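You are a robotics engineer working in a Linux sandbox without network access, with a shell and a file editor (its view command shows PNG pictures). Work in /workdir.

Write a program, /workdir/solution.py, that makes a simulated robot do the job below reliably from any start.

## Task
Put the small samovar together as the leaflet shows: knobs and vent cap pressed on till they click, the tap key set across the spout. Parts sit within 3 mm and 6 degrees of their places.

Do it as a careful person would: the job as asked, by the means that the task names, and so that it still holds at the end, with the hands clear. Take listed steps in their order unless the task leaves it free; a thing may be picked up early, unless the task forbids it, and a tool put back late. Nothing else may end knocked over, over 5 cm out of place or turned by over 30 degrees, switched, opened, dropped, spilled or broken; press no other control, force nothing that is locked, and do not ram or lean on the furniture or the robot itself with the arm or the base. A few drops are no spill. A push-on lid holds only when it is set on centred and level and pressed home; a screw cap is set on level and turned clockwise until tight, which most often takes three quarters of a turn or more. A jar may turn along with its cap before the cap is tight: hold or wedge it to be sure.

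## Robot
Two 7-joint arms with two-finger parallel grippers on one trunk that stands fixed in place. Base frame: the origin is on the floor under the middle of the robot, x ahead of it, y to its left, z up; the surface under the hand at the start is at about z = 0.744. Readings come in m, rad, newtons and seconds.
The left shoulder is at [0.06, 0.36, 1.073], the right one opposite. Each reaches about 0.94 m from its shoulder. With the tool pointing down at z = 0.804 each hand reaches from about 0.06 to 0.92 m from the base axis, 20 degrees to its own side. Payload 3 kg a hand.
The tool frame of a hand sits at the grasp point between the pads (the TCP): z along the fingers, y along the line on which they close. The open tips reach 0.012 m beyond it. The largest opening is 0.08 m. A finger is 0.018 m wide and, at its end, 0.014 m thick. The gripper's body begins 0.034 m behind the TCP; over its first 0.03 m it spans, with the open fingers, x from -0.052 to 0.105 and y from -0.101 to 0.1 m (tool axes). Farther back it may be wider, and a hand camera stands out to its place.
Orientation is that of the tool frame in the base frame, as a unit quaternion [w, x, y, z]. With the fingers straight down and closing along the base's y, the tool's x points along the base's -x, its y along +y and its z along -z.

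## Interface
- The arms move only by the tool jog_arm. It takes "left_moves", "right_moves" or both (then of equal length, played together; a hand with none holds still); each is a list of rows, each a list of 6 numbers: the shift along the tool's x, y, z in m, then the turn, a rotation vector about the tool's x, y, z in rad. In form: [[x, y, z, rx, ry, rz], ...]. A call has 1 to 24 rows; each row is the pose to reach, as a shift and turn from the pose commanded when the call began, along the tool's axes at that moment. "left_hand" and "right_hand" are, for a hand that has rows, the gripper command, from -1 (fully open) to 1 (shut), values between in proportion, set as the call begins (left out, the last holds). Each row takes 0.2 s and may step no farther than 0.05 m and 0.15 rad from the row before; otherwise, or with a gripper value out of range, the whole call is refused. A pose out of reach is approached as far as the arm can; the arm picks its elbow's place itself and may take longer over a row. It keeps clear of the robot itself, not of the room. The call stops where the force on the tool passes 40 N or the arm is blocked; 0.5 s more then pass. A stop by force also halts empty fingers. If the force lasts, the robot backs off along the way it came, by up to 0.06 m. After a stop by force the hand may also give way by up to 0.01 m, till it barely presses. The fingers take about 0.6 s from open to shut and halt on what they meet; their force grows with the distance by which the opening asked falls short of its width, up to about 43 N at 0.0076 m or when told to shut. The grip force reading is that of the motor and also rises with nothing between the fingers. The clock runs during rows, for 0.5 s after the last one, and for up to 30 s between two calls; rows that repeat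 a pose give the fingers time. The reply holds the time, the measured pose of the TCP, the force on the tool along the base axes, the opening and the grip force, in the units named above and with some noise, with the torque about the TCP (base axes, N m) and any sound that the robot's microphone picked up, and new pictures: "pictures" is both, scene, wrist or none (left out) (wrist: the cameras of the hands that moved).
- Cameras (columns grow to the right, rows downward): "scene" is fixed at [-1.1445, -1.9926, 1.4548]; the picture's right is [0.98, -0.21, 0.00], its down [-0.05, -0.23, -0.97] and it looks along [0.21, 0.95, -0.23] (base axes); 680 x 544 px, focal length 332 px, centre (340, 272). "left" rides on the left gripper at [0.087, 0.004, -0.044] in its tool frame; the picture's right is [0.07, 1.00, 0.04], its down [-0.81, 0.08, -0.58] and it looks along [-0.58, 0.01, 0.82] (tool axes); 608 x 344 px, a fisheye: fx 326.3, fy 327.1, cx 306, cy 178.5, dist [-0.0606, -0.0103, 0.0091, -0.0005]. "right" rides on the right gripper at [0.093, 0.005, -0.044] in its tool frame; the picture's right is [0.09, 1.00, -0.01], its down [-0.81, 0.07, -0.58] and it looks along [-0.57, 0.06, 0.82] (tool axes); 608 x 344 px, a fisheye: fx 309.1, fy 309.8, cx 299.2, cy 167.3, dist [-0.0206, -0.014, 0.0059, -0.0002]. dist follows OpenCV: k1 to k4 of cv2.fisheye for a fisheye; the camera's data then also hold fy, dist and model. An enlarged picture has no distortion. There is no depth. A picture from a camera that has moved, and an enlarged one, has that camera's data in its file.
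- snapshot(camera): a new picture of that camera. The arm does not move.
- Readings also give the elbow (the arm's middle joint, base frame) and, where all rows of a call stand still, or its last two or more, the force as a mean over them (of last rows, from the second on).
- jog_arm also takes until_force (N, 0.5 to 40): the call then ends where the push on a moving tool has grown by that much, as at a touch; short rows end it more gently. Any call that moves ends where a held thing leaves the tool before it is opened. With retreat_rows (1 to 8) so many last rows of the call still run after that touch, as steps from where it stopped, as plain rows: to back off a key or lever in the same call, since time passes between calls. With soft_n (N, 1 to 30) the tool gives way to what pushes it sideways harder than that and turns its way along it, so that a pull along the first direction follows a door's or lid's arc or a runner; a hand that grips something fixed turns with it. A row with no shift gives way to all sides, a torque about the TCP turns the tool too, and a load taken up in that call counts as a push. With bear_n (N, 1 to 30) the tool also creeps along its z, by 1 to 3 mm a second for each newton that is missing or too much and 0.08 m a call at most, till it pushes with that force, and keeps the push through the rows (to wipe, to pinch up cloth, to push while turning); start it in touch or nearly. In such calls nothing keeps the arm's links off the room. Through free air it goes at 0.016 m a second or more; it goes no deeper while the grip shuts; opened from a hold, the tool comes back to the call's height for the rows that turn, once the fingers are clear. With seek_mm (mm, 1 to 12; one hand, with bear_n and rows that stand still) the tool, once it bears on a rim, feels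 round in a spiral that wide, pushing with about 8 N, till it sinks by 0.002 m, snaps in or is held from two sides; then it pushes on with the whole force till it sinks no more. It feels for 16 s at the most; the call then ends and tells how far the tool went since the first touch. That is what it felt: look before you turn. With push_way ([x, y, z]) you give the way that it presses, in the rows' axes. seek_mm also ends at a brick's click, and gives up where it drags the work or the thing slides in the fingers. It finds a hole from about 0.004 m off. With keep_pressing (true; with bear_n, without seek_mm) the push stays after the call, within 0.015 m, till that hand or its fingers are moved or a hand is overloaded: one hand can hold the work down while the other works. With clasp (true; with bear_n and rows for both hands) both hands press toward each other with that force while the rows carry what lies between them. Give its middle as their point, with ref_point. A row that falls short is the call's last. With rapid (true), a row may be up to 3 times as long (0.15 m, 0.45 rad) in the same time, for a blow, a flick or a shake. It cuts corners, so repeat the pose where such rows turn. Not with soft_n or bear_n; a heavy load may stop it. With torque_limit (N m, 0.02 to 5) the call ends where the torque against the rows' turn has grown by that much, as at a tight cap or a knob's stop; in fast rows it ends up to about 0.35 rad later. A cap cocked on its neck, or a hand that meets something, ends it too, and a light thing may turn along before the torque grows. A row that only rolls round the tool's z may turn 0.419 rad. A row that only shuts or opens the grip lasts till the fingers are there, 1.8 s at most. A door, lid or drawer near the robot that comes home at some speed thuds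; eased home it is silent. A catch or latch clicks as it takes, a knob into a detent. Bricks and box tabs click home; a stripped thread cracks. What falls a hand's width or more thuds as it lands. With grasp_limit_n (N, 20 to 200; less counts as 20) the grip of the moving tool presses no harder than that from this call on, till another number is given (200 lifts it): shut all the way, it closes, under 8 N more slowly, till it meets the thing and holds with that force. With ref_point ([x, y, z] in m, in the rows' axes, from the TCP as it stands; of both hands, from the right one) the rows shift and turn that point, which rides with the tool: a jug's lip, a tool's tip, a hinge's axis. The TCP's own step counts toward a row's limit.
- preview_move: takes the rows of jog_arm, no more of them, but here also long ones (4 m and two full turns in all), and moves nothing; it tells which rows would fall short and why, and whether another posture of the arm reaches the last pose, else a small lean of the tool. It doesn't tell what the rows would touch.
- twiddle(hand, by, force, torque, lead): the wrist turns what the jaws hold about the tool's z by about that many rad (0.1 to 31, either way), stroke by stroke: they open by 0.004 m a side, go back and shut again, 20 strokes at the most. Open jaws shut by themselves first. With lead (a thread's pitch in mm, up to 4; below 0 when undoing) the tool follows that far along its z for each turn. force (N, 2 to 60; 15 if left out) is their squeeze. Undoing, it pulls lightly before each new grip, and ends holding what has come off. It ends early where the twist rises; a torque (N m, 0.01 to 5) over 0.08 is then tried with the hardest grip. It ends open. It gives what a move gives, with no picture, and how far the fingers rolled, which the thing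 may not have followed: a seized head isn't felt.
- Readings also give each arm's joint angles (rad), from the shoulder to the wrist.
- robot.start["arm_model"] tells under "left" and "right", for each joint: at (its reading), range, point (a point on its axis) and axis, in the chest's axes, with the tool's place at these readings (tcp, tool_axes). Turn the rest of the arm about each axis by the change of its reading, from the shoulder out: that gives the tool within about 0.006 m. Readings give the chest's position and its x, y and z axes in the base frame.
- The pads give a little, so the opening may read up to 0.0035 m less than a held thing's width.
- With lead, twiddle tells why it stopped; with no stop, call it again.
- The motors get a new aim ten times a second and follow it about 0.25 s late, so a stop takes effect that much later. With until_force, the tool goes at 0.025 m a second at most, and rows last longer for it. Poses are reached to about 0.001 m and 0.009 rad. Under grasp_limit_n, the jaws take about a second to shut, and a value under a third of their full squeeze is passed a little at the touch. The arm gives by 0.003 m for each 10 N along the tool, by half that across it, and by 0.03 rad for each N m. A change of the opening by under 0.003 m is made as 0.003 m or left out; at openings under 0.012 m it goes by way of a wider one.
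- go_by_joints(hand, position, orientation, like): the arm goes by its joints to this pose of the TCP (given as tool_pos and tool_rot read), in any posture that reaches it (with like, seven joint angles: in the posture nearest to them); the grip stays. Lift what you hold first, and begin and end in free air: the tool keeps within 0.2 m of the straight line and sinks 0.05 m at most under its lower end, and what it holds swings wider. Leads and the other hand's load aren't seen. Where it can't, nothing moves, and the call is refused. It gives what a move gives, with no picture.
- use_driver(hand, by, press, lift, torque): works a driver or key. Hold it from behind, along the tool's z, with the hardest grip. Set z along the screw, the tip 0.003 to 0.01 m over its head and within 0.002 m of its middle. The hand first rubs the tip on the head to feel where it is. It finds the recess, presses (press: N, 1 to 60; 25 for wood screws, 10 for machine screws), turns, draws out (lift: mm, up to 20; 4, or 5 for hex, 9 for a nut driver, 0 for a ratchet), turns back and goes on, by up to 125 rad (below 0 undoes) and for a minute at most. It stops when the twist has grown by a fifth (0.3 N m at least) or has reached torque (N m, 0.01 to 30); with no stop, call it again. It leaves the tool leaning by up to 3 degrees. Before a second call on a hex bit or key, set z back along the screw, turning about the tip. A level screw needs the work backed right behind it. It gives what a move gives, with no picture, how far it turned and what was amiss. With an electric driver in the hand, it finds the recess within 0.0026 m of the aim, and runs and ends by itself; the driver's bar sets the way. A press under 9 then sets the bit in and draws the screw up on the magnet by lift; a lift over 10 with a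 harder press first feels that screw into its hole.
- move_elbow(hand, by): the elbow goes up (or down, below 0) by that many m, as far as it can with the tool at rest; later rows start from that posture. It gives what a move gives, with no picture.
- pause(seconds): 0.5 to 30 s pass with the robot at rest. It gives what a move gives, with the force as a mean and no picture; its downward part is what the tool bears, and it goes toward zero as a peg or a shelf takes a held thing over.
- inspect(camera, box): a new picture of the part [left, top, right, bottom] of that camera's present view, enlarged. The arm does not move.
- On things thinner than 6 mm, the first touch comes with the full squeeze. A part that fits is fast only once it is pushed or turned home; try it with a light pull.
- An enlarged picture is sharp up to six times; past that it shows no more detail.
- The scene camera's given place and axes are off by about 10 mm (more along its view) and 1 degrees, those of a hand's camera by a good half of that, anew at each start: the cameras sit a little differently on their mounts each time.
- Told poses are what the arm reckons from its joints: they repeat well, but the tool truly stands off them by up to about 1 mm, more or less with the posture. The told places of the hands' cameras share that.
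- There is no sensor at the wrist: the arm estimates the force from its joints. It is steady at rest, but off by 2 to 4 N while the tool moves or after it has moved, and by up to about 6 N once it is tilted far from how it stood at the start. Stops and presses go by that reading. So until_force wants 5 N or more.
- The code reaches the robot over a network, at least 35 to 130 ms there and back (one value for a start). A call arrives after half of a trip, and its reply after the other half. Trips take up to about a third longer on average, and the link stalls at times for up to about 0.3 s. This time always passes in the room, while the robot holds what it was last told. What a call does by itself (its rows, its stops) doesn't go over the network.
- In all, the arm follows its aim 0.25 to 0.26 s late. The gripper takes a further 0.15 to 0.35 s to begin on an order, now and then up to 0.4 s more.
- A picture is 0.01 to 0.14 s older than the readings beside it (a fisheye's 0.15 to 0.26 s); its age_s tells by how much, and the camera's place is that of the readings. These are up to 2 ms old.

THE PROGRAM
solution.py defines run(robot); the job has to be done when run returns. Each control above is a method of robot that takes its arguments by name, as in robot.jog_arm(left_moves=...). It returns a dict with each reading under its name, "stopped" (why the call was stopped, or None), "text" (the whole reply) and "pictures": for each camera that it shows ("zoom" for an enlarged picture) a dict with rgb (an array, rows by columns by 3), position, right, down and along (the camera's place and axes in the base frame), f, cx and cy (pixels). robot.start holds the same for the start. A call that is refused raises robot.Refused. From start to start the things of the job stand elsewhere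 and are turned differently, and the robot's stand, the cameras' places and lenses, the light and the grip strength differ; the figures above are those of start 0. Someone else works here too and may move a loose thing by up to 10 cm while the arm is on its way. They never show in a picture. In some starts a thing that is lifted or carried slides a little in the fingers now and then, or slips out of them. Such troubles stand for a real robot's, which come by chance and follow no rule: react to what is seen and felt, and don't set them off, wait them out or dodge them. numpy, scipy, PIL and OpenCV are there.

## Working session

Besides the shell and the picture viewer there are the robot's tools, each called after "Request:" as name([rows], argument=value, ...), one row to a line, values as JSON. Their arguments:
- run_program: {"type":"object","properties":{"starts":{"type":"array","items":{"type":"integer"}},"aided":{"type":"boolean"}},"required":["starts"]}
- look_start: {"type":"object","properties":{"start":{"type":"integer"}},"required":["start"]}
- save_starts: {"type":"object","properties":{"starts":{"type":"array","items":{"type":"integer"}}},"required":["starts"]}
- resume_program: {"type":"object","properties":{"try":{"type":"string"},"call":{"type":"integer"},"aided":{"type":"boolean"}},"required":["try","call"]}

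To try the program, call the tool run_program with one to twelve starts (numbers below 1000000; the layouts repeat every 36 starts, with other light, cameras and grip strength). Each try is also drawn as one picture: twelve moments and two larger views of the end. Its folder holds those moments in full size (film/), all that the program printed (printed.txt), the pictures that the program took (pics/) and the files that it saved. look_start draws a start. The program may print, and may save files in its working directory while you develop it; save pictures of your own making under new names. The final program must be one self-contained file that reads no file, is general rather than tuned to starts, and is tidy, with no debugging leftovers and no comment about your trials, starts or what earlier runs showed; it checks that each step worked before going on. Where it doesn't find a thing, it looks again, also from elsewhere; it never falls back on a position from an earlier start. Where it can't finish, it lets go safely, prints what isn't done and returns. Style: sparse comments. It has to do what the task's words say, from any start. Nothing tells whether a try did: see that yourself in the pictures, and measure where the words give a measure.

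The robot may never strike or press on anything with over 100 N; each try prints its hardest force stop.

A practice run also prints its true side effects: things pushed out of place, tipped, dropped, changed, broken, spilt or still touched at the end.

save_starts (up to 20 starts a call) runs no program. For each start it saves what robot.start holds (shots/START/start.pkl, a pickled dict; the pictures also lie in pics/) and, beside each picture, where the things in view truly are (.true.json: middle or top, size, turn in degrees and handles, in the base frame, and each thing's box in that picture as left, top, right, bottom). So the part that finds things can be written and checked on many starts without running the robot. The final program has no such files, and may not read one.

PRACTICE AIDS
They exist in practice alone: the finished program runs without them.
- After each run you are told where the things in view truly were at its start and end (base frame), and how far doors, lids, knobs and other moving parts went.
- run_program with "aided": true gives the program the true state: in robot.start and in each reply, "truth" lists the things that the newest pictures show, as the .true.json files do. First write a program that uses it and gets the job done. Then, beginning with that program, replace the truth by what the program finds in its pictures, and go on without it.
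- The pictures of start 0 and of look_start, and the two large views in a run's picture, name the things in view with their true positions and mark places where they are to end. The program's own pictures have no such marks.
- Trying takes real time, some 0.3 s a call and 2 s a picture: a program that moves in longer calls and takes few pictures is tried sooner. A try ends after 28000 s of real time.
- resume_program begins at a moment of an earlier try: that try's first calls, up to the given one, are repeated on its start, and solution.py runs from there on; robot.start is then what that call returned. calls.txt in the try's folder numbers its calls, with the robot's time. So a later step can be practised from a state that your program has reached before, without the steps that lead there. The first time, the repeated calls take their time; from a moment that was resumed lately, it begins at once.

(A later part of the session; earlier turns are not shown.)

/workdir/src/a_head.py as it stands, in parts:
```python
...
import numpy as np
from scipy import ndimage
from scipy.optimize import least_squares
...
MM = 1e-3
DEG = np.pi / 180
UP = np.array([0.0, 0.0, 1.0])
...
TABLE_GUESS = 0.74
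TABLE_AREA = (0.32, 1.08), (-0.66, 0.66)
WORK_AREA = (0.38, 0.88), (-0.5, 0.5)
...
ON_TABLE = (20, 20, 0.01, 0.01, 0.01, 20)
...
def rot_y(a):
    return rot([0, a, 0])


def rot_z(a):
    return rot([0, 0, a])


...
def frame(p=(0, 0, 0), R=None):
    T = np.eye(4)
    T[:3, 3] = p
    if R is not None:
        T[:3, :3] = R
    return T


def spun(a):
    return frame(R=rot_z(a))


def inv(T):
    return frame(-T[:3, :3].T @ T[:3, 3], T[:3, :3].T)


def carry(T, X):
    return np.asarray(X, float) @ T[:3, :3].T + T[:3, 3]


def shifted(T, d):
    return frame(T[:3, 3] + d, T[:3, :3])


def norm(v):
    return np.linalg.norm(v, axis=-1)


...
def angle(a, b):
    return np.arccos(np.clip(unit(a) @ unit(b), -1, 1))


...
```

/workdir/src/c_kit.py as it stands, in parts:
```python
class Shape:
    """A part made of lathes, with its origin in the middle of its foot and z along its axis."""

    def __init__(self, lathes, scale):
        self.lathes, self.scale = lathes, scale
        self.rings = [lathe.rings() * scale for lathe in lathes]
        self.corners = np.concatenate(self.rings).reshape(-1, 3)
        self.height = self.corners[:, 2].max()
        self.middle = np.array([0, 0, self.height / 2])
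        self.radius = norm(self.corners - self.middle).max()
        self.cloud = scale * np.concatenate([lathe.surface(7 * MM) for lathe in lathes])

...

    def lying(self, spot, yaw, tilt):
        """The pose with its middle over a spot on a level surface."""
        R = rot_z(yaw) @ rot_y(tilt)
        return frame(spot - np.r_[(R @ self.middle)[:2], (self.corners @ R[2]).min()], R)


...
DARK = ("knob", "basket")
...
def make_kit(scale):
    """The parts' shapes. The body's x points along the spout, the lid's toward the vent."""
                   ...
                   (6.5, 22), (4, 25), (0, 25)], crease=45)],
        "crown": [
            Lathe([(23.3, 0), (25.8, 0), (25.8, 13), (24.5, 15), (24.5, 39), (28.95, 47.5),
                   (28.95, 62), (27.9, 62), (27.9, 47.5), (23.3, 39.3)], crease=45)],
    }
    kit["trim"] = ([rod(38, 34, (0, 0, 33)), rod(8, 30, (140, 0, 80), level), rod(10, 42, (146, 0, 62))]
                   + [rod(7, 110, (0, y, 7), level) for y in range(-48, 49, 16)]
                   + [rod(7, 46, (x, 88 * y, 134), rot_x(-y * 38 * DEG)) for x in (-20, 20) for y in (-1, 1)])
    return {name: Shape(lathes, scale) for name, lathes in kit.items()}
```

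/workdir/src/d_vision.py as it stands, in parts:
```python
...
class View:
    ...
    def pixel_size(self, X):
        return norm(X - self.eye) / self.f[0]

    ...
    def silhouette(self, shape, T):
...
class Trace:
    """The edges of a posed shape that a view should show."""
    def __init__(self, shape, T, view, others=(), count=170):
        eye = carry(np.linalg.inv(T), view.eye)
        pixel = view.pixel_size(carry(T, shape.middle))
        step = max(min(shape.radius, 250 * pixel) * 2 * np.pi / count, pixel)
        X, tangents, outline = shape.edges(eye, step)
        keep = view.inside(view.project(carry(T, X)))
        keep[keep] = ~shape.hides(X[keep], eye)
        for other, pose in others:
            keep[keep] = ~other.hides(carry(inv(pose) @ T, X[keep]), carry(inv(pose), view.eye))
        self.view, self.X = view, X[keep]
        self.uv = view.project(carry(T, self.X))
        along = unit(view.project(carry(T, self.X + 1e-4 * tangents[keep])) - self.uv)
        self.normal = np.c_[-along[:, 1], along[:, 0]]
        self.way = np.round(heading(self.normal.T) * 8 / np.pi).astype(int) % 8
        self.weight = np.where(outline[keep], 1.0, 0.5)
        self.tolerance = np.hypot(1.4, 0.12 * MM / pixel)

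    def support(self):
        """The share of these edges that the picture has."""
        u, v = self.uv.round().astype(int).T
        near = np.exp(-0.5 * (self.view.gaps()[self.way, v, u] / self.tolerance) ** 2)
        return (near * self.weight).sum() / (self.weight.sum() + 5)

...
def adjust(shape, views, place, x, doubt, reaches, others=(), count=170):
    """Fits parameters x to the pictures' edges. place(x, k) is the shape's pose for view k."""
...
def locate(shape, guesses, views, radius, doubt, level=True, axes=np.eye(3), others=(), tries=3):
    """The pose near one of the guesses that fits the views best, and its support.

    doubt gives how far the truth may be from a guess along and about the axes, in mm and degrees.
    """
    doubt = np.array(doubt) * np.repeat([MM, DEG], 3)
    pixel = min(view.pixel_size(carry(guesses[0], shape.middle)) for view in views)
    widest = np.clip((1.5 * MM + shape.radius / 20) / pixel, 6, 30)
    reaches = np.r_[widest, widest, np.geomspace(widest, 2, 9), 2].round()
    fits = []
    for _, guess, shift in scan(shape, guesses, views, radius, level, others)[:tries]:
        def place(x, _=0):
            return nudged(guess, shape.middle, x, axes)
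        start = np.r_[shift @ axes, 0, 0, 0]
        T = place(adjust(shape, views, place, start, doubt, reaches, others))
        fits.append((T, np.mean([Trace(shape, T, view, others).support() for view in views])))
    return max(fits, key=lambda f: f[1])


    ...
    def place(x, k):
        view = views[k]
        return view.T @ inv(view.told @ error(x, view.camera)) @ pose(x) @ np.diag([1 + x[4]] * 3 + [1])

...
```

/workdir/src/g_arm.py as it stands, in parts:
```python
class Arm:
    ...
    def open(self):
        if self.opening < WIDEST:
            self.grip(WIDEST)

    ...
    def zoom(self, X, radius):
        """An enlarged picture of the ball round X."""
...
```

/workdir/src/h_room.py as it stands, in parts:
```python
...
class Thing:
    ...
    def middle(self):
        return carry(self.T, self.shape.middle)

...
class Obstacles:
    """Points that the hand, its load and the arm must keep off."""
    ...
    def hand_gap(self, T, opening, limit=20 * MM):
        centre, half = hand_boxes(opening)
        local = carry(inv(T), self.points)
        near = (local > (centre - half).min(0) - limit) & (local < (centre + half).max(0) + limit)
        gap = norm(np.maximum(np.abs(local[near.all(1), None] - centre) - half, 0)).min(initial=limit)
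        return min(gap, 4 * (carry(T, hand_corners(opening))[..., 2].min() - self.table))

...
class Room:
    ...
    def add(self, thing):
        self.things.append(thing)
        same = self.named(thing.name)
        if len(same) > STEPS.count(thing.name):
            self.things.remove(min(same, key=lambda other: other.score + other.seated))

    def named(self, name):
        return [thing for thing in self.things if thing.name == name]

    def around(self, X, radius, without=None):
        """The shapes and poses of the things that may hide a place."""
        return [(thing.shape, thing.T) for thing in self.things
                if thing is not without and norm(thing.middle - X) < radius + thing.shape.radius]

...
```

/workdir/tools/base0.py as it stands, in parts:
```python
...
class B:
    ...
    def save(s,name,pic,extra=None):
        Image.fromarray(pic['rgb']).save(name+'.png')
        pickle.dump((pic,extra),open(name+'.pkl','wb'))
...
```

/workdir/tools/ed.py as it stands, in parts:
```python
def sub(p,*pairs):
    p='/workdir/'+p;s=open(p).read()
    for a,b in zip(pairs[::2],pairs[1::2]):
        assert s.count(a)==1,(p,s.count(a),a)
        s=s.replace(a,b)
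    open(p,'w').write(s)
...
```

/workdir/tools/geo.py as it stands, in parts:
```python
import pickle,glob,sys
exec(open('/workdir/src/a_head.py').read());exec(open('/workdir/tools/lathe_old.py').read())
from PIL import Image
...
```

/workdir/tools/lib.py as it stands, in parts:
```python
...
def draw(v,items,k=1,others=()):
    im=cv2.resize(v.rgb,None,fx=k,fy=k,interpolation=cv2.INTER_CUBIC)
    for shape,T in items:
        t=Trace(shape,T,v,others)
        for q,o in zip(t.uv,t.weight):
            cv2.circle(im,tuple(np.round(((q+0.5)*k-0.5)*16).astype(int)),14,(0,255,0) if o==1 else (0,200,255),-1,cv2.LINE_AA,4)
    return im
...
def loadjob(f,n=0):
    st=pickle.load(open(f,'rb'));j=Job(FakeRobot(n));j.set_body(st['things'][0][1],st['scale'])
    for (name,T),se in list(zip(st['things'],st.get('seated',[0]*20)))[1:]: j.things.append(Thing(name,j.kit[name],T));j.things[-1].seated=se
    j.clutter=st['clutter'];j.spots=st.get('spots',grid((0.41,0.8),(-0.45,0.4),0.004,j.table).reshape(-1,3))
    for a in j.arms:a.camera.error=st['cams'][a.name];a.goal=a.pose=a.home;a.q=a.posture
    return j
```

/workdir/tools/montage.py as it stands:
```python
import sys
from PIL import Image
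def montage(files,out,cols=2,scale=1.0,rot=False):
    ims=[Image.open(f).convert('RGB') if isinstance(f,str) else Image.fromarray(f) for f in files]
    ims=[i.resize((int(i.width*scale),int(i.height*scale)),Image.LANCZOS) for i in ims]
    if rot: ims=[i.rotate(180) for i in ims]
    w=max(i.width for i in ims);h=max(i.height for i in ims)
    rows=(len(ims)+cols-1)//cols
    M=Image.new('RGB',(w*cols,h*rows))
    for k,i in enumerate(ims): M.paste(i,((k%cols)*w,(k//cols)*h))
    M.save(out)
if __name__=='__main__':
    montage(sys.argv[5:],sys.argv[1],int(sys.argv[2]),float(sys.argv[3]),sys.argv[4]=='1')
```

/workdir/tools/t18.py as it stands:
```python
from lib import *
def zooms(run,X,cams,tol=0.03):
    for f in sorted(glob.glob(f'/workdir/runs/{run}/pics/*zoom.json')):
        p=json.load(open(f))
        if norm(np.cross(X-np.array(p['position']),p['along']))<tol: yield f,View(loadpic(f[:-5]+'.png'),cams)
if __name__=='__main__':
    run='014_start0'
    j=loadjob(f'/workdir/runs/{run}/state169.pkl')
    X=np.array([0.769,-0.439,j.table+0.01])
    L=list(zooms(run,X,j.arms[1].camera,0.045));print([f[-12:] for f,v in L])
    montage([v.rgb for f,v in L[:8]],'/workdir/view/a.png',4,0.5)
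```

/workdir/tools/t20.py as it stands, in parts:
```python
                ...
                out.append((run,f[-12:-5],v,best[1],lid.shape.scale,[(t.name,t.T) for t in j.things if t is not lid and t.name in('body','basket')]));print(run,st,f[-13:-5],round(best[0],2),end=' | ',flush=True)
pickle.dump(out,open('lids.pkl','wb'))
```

View /workdir/view/a.png

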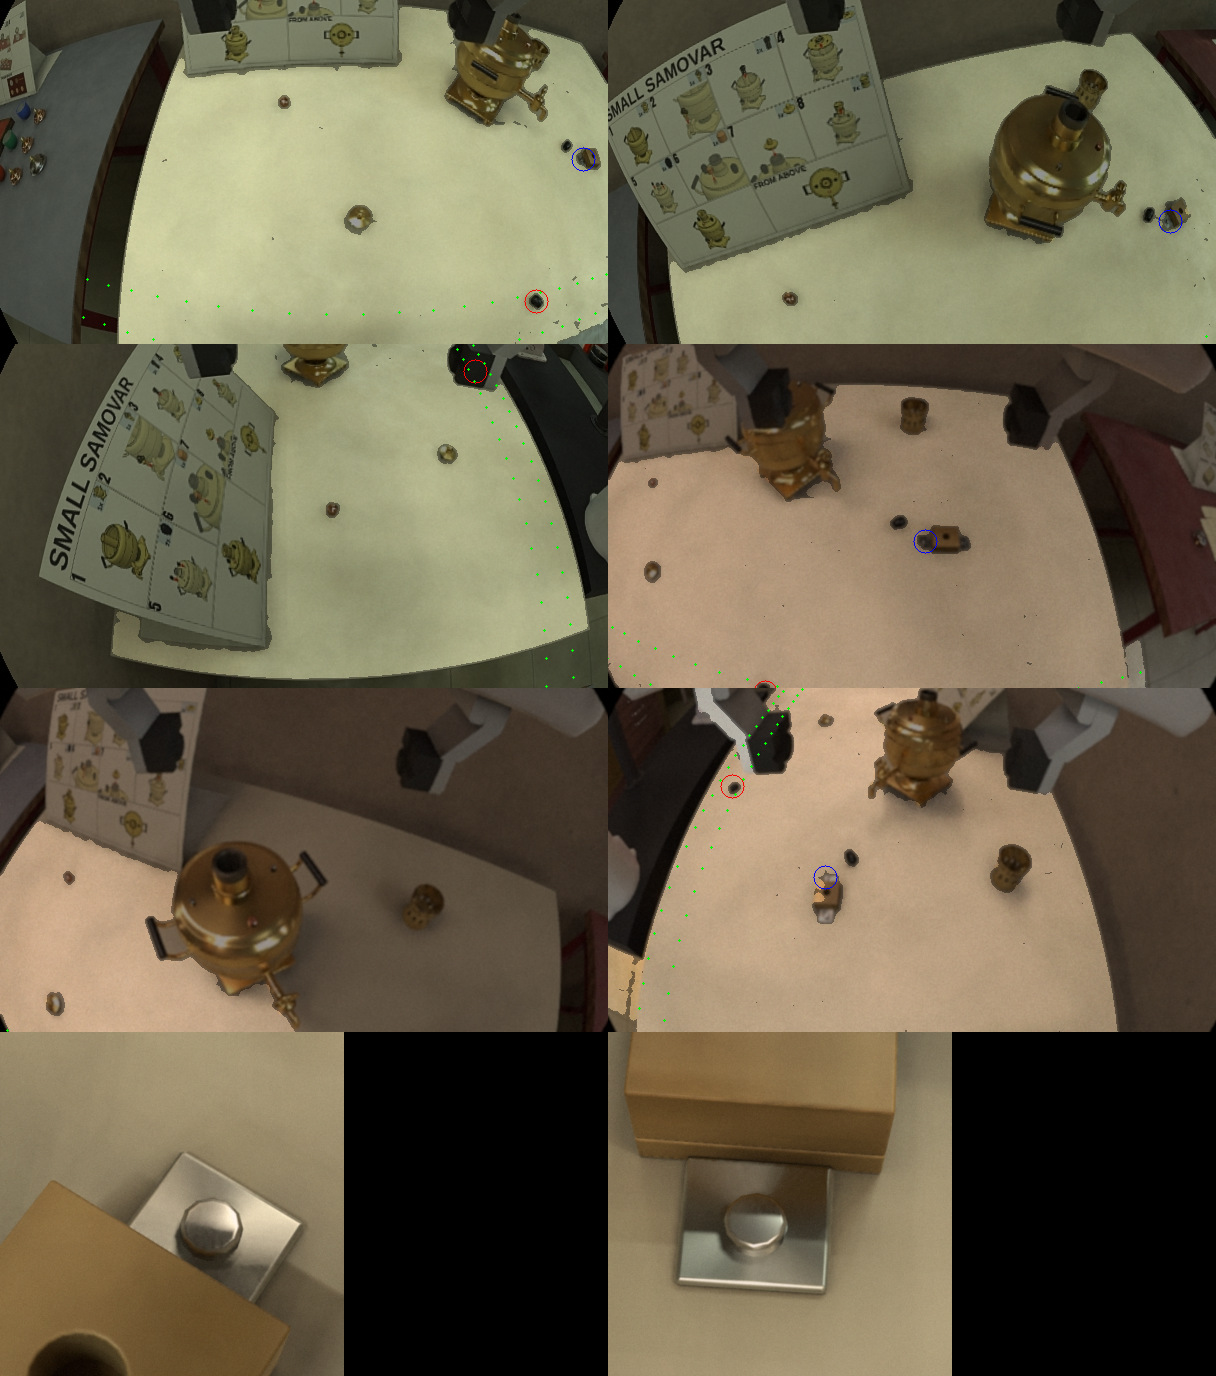

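```bash
cd /workdir/tools && cat > t21.py <<'E'
from lib import *
D=pickle.load(open('lids.pkl','rb'));print(len(D))
ims=[]
for k,(run,f,v,T,sc,oth) in enumerate(D[:64]):
    kit=make_kit(sc);lid=kit['lid'];others=[(kit[n],P) for n,P in oth if norm(P[:2,3]-T[:2,3])<0.03]
    pins=Shape(lid.lathes[1:],sc);trunk=Shape(lid.lathes[:1],sc)
    A=np.arange(-20,20.1,0.5);t=time.time()
    tr=[Trace(pins,T@spun(a*DEG),v,others+[(trunk,T)],600) for a in A]
    s=np.array([x.support() for x in tr])
    im=np.full((80,122,3),255,np.uint8);im[:,61]=200;im[40]=200;im[0]=im[:,0]=0
    cv2.polylines(im,[np.c_[A*3+61,79-s*79].astype(np.int32)],False,(255,0,0),1,cv2.LINE_AA)
    cv2.putText(im,f'{k} {run[1:3]}s{run[-1]} {time.time()-t:.1f}s',(2,10),0,0.35,(0,0,0));ims.append(im)
montage(ims,'/workdir/view/a.png',8)
E
python t21.py && echo ok
```

```text
61
ok
```

View /workdir/view/a.png

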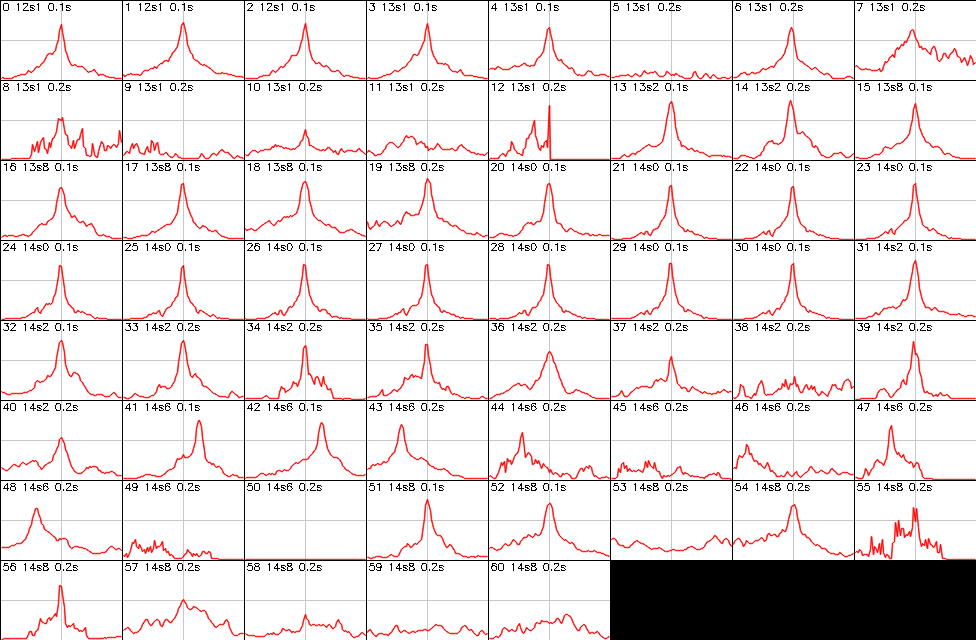

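```bash
cd /workdir/tools && python - <<'E'
from ed import *
sub('src/a_head.py','TABLE_AREA = (0.32, 1.08)','TABLE_AREA = (0.2, 1.08)',
'''def inv(T):
    return frame(-T[:3, :3].T @ T[:3, 3], T[:3, :3].T)


''','','from scipy import ndimage','from numpy.linalg import inv\nfrom scipy import ndimage')
sub('src/d_vision.py','np.linalg.inv(T), view.eye','inv(T), view.eye',
'''        fits.append((T, np.mean([Trace(shape, T, view, others).support() for view in views])))
    return max(fits, key=lambda f: f[1])
''','''        fits.append(T)

    def support(T):
        return np.mean([Trace(shape, T, view, others).support() for view in views])

    T = max(fits, key=support)
    if shape.pinned:
        T = turn_by_pins(shape, T, views[0], others, 15 if doubt[5] < 15 * DEG else 180)
    return T, support(T)


def turn_by_pins(shape, T, view, others, span):
    """Turns a disc about its axis to where the picture shows its pins, if it does."""
    disc, pins = Shape(shape.lathes[:1], shape.scale), Shape(shape.lathes[1:], shape.scale)

    def support(degrees):
        return Trace(pins, T @ spun(degrees * DEG), view, [*others, (disc, T)], 600).support()

    best = max(range(-span, span), key=support)
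    best = max(best + np.arange(-0.8, 0.9, 0.2), key=support)
    return T @ spun(best * DEG) if support(best) > 0.48 else T
''','''        T = place(adjust(shape, views, place, start, doubt, reaches, others))
        fits.append(T)
''','''        fits.append(place(adjust(shape, views, place, start, doubt, reaches, others)))
''')
sub('src/c_kit.py','''    def __init__(self, lathes, scale):
        self.lathes, self.scale = lathes, scale
''','''    def __init__(self, lathes, scale, pinned=False):
        self.lathes, self.scale, self.pinned = lathes, scale, pinned
''','Shape(lathes, scale) for name','Shape(lathes, scale, name == "lid") for name',
'''    def lying(self, spot, yaw, tilt):''','''    def lying(self, spot, yaw, tilt, roll=0.0):''','R = rot_z(yaw) @ rot_y(tilt)\n','R = rot_z(yaw) @ rot_y(tilt) @ rot_z(roll)\n')
E
grep -n "class Shape" ../src/*.py
cat > t22.py <<'E'
from t18 import *
run='014_start0'
j=loadjob(f'/workdir/runs/{run}/state169.pkl')
X=np.array([0.769,-0.439,j.table])
L=list(zooms(run,X+0.01*UP,j.arms[1].camera,0.045));v=L[2][1];sh=j.kit['key'];ims=[]
oth=j.around(X,0.05)
for tilt in(65,80,103):
  for roll in(0,30,-30):
    g=[sh.lying(X,a*DEG,tilt*DEG,roll*DEG) for a in range(0,360,15)];t=time.time()
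    T,s=locate(sh,g,[v],18*MM,ON_TABLE,others=oth)
    T2,s2=locate(sh,g,[v],18*MM,(20,20,3,15,15,20),others=oth)
    print(tilt,roll,'%.2f %.2f'%(s,s2),carry(T2,sh.middle),angle(T2[:3,2],UP)/DEG,np.arcsin(T2[2,1])/DEG,time.time()-t)
    if roll==0:ims.append(draw(v,[(sh,T2)],1,oth))
ims+=[f'/workdir/runs/014_start6/fit0{k}.jpg' for k in('05',28,38)]
montage(ims,'/workdir/view/a.png',3,0.65)
E
python t22.py
```

```text
../src/c_kit.py:1:class Shape:
65 0 0.42 0.42 [ 0.7684 -0.4331  0.76  ] 62.058563073274904 -0.7204978739961332 0.8883306980133057
65 30 0.43 0.45 [ 0.7687 -0.4335  0.7596] 62.02133429119219 27.945206892348388 0.8251011371612549
65 -30 0.32 0.34 [ 0.764  -0.4448  0.7603] 64.65024825041897 -31.349689889742336 0.8341176509857178
80 0 0.41 0.45 [ 0.7707 -0.4394  0.7549] 73.344818209942 3.7467745911338 0.8895819187164307
80 30 0.36 0.48 [ 0.7785 -0.425   0.7538] 73.34006551746326 21.36768608820459 0.8487582206726074
80 -30 0.39 0.41 [ 0.7698 -0.4423  0.7553] 77.14491306523409 -28.10873148081159 0.7495338916778564
103 0 0.50 0.56 [ 0.7744 -0.439   0.7505] 104.6377220629917 6.83472635966271 0.7327070236206055
103 30 0.41 0.41 [ 0.7712 -0.4394  0.7547] 104.10543106045921 29.792409875178365 0.789970874786377
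103 -30 0.38 0.44 [ 0.7738 -0.4388  0.7519] 103.4933163809833 -16.419490764126785 0.8061404228210449
```

View /workdir/view/a.png

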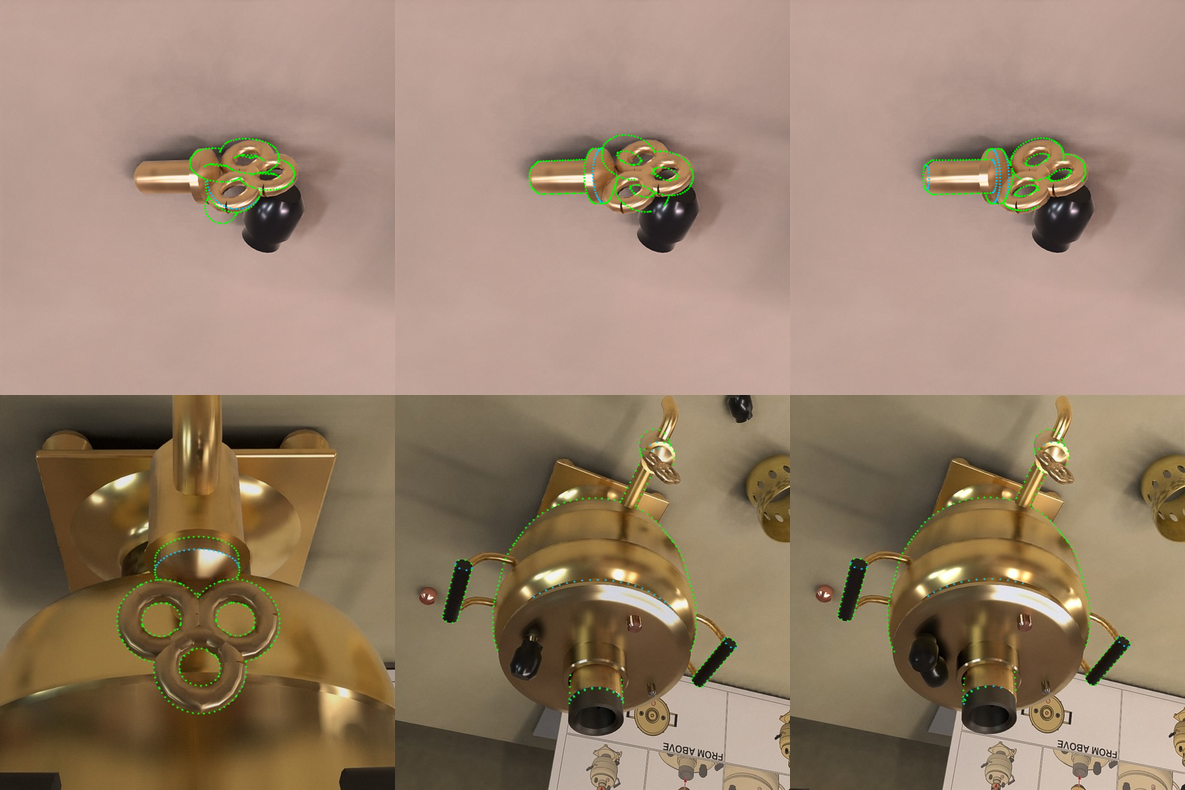

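```bash
cd /workdir/tools && cat > t23.py <<'E'
from t18 import *
run='014_start0'
j=loadjob(f'/workdir/runs/{run}/state169.pkl')
X=np.array([0.771,-0.439,j.table])
L=list(zooms(run,X+0.01*UP,j.arms[1].camera,0.045));v=L[2][1];sh=j.kit['key'];R=[]
for tilt in(80,86,92,98,104):
  row=[]
  for roll in(0,10,20,30,40):
    g=[sh.lying(X,a*DEG,tilt*DEG,roll*DEG) for a in range(0,360,10)]
    T,s=locate(sh,g,[v],18*MM,ON_TABLE);row.append(round(s,2));R.append((s,T))
  print(tilt,row)
T=max(R,key=lambda r:r[0])[1]
for _ in range(4):T,s=locate(sh,[T],[v],0,(20,20,10,60,60,60));print(s,carry(T,sh.middle),angle(T[:3,2],UP)/DEG,np.arcsin(T[2,1])/DEG,carry(T,sh.corners)[:,2].min()-j.table)
Image.fromarray(draw(v,[(sh,T)],2)[350:850,350:1000]).save('/workdir/view/a.png')
sh=make_kit(1)['key']
for zc in(22,24,26,28,30):
    tl,rl=np.arange(60,125,0.5),np.arange(-2,92,1)
    H=np.array([[carry(sh.lying(np.zeros(3),0,t*DEG,r*DEG),zc*MM*UP)[2] for r in rl] for t in tl])
    print(zc,[(tl[a],rl[b],round(H[a,b]/MM,1)) for a,b in np.argwhere(H==ndimage.minimum_filter(H,13))])
run='014_start6';j=loadjob(f'/workdir/runs/{run}/state279.pkl',6);key=j.named('key')[0];ob=Obstacles(key.cloud,0);arm=j.arms[1]
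for f in sorted(glob.glob(f'/workdir/runs/{run}/pics/*zoom.json')):
    p=json.load(open(f));T=frame(p['position'],np.c_[p['right'],p['down'],p['along']])@inv(arm.mount)
    g=[ob.hand_gap(shifted(T,-d*MM*UP),0.02,0.05)/MM for d in(0,12,21)]
    if min(g)<30 and 130<int(f[-13:-10])<420:print(f[-13:-10],T[:3,3],T[:3,2].round(2),np.round(g,1))
E
python t23.py
```

```text
80 [np.float64(0.43), np.float64(0.45), np.float64(0.42), np.float64(0.4), np.float64(0.39)]
86 [np.float64(0.4), np.float64(0.43), np.float64(0.42), np.float64(0.39), np.float64(0.39)]
92 [np.float64(0.44), np.float64(0.45), np.float64(0.47), np.float64(0.37), np.float64(0.35)]
98 [np.float64(0.47), np.float64(0.51), np.float64(0.47), np.float64(0.4), np.float64(0.38)]
104 [np.float64(0.51), np.float64(0.54), np.float64(0.47), np.float64(0.41), np.float64(0.35)]
0.5714686242730251 [ 0.7762 -0.4389  0.7481] 104.22562620935273 9.104666325506582 -0.004854378031936002
0.5666545219582279 [ 0.7768 -0.4388  0.7473] 104.3411159607609 9.20776711325019 -0.005720469413474927
0.5709100069347609 [ 0.777  -0.4388  0.7471] 104.38385147959531 9.066842083813777 -0.005972414340787768
0.5698092375120716 [ 0.7771 -0.4388  0.747 ] 104.37842815225616 9.064386245009727 -0.006037768219692485
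22 [(np.float64(80.5), np.int64(9), np.float64(8.7)), (np.float64(80.5), np.int64(27), np.float64(8.7))]
24 [(np.float64(90.0), np.int64(9), np.float64(8.8)), (np.float64(90.0), np.int64(27), np.float64(8.8)), (np.float64(102.0), np.int64(9), np.float64(8.9))]
26 [(np.float64(102.5), np.int64(8), np.float64(8.4))]
28 [(np.float64(102.5), np.int64(8), np.float64(8.0))]
30 [(np.float64(102.5), np.int64(8), np.float64(7.6))]
136 [ 0.5614 -0.1305  0.8744] [ 0.34 -0.01 -0.94] [4.6 0.  0. ]
137 [ 0.5614 -0.1305  0.8744] [ 0.34 -0.01 -0.94] [4.6 0.  0. ]
143 [ 0.5461 -0.1314  0.8878] [ 0.34 -0.   -0.94] [21.  11.1  5.2]
```

View /workdir/view/a.png

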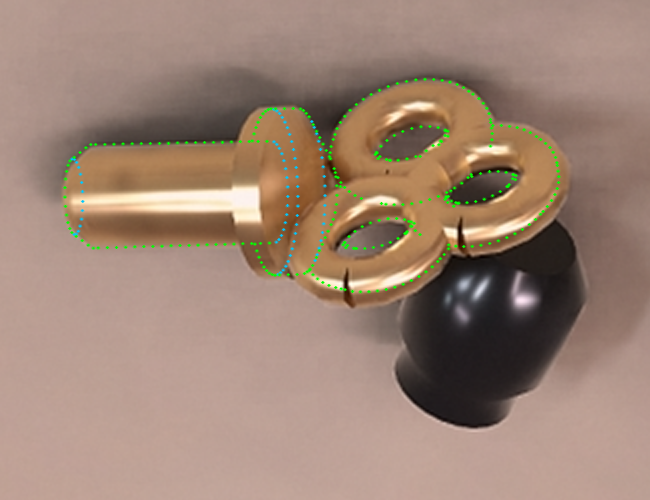

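```bash
cd /workdir/tools && cat > t23.py <<'E'
from t18 import *
run='014_start0'
j=loadjob(f'/workdir/runs/{run}/state169.pkl')
X=np.array([0.775,-0.432,j.table])
L=list(zooms(run,X+0.01*UP,j.arms[1].camera,0.045));v=L[2][1];sh=j.kit['key'];ims=[]
for ts,rs,ys in((10,20,15),(12,30,15),(15,30,15),(15,30,20)):
    g=[sh.lying(X,a*DEG,tilt*DEG,roll*DEG) for a in range(0,360,ys) for tilt in range(50,125,ts) for roll in range(-60,120,rs)];t=time.time()
    T,s=locate(sh,g,[v],18*MM,(20,20,4,25,25,25),tries=12)
    print(len(g),s,carry(T,sh.middle),angle(T[:3,2],UP)/DEG,np.arcsin(T[2,1])/DEG,carry(T,sh.corners)[:,2].min()-j.table,time.time()-t)
    ims.append(draw(v,[(sh,T)],1)[175:425,175:500])
montage(ims,'/workdir/view/a.png',4)
E
python t23.py
```

```text
1728 0.8275244754409194 [ 0.7691 -0.4393  0.7571] 72.42483362567782 72.41969163433035 -0.0002553300783016965 22.33803629875183
1008 0.8269705487325567 [ 0.7691 -0.4393  0.7571] 72.43085281263343 72.4260651473206 -0.00025038498125840025 13.532489776611328
720 0.8280890973852207 [ 0.7691 -0.4393  0.7572] 72.4289554146416 72.4247714487787 -0.00018150601939626032 10.032310962677002
540 0.827954168282092 [ 0.7691 -0.4393  0.7572] 72.42120456384687 72.4164797133627 -0.00019677412140217676 7.235418081283569
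```

```bash
cd /workdir/tools && cat > t24.py <<'E'
from t18 import *
seen=set()
for f in sorted(glob.glob('/workdir/runs/01[2-4]_*/state*.pkl')):
    run=f.split('/')[-2];j=loadjob(f)
    for th in j.things:
        key=(run,th.name,tuple(th.middle.round(2)))
        if th.name not in DARK or key in seen or abs(th.T).max()>5:continue
        seen.add(key);rows=[]
        for g,v in zooms(run,th.middle,None,0.03):
            if norm(v.eye-th.middle)>0.42 or len(rows)>2:continue
            R=[]
            for a in j.arms:
                v.camera=a.camera;R.append(locate(th.shape,[th.T],[v],3*MM,ON_TABLE,others=j.around(th.middle,.05,th))+(a.camera,))
            T,s,v.camera=max(R,key=lambda r:r[1])
            if s<0.56:continue
            m=v.silhouette(th.shape,T);gr=v.rgb.max(2).astype(float);r=int(3*MM/v.pixel_size(th.middle))
            ring=(cv2.dilate(m,np.ones((2*r+1,)*2,np.uint8))>0)&(m==0)
            rows.append('%.2f: %.2f %.2f'%(s,(np.median(v.rgb[m>0],0)/(np.median(v.rgb[m==0],0)+1)).max(),np.percentile(gr[m>0],70)/np.percentile(gr[ring],30)))
        print(run[1:3]+run[-2:],th.name,th.middle.round(2),' | '.join(rows))
E
python t24.py
```

```text
Traceback (most recent call last):
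  File "/workdir/tools/t24.py", line 10, in <module>
    if norm(v.eye-th.middle)>0.42 or len(rows)>2:continue
            ^^^^^
  File "/workdir/src/d_vision.py", line 31, in eye
    return self.T[:3, 3]
           ^^^^^^
  File "/workdir/src/d_vision.py", line 27, in T
    return self.told @ self.camera.error
                       ^^^^^^^^^^^^^^^^^
AttributeError: 'NoneType' object has no attribute 'error'
```

```bash
cd /workdir/tools && sed -i 's/th.middle,None,0.03/th.middle,Camera(),0.03/' t24.py && python t24.py
```

```text
12t1 basket [0.48 0.07 0.78] 0.84: 0.39 0.65 | 0.85: 0.40 0.64
12t1 knob [ 0.75 -0.12  0.76] 0.72: 0.25 0.44 | 0.80: 0.23 0.49
12t1 knob [ 0.51 -0.17  0.76] 0.78: 0.23 0.46
12t1 basket [0.75 0.06 0.95] 0.87: 1.72 1.19 | 0.87: 1.27 1.05 | 0.85: 0.70 1.06
12t1 knob [ 0.55 -0.25  0.76] 
13t1 basket [0.48 0.07 0.78] 0.85: 0.39 0.64 | 0.85: 0.41 0.62
13t1 knob [ 0.75 -0.12  0.76] 0.69: 0.24 0.44 | 0.83: 0.24 0.50
13t1 knob [ 0.51 -0.17  0.76] 0.74: 0.22 0.46 | 0.85: 0.25 0.43
13t2 basket [0.42 0.02 0.78] 0.87: 0.33 0.49 | 0.86: 0.34 0.53
13t2 knob [ 0.61 -0.26  0.76] 0.83: 0.22 0.46
13t2 knob [ 0.39 -0.12  0.76] 0.78: 0.21 0.41 | 0.80: 0.24 0.38
13t2 basket [ 0.72 -0.05  0.94] 0.86: 1.63 1.23
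13t8 basket [ 0.52 -0.04  0.78] 0.82: 0.35 0.55 | 0.81: 0.35 0.50
13t8 knob [0.74 0.38 0.75] 0.84: 0.25 0.48 | 0.80: 0.25 0.35
13t8 knob [ 0.61 -0.19  0.75] 0.85: 0.21 0.41 | 0.82: 0.20 0.41 | 0.87: 0.20 0.36
13t8 basket [0.69 0.01 0.95] 0.81: 1.20 1.14 | 0.84: 0.70 0.89
14t0 basket [ 0.57 -0.    0.77] 0.83: 0.32 0.41 | 0.84: 0.29 0.45 | 0.85: 0.30 0.45
14t0 knob [ 0.55 -0.25  0.75] 0.80: 0.26 0.42 | 0.80: 0.24 0.43 | 0.80: 0.24 0.41
14t0 knob [ 0.79 -0.42  0.75] 0.82: 0.24 0.40 | 0.65: 0.25 0.53 | 0.65: 0.24 0.54
14t2 knob [ 0.61 -0.26  0.76] 0.88: 0.22 0.53
14t2 basket [0.42 0.02 0.78] 0.80: 0.33 0.44 | 0.88: 0.34 0.53
14t2 knob [ 0.39 -0.12  0.76] 0.80: 0.20 0.39
14t2 basket [ 0.72 -0.05  0.94] 0.86: 1.35 1.26 | 0.89: 0.73 1.02 | 0.86: 0.55 0.82
14t2 knob [ 0.57 -0.3   0.76] 0.66: 0.58 0.96 | 0.63: 0.55 0.97 | 0.66: 0.58 0.97
14t2 knob [ 0.68 -0.02  0.93] 0.79: 0.26 0.55 | 0.69: 0.26 0.52 | 0.74: 0.26 0.53
14t6 basket [ 0.63 -0.36  0.76] 0.83: 0.36 0.49 | 0.86: 0.34 0.44
14t6 knob [0.53 0.09 0.74] 0.85: 0.23 0.38 | 0.86: 0.26 0.42
14t6 knob [ 0.53 -0.06  0.74] 0.83: 0.21 0.46 | 0.89: 0.22 0.34
14t6 basket [ 0.68 -0.13  0.93] 0.81: 1.33 0.96 | 0.88: 0.49 1.14 | 0.86: 0.57 0.88
14t6 knob [0.36 0.49 0.74] 0.64: 0.38 1.02 | 0.63: 0.38 1.02
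14t6 knob [ 0.67 -0.18  0.92] 0.64: 0.18 0.58
14t6 knob [ 0.59 -0.42  0.74] 0.58: 0.67 1.02 | 0.63: 0.64 0.96 | 0.62: 0.69 1.01
14t8 basket [ 0.52 -0.04  0.78] 0.82: 0.35 0.53 | 0.84: 0.36 0.50 | 0.77: 0.33 0.44
14t8 knob [0.74 0.38 0.75] 0.84: 0.24 0.47 | 0.80: 0.25 0.35
14t8 knob [ 0.61 -0.19  0.75] 0.83: 0.24 0.38
14t8 knob [ 0.66 -0.02  0.95] 0.71: 0.21 0.50
14t8 basket [0.69 0.01 0.95] 0.83: 1.22 1.17 | 0.75: 0.69 0.88 | 0.71: 0.57 1.01
14t8 knob [ 0.57 -0.11  0.75] 0.83: 0.21 0.42 | 0.88: 0.21 0.36
```

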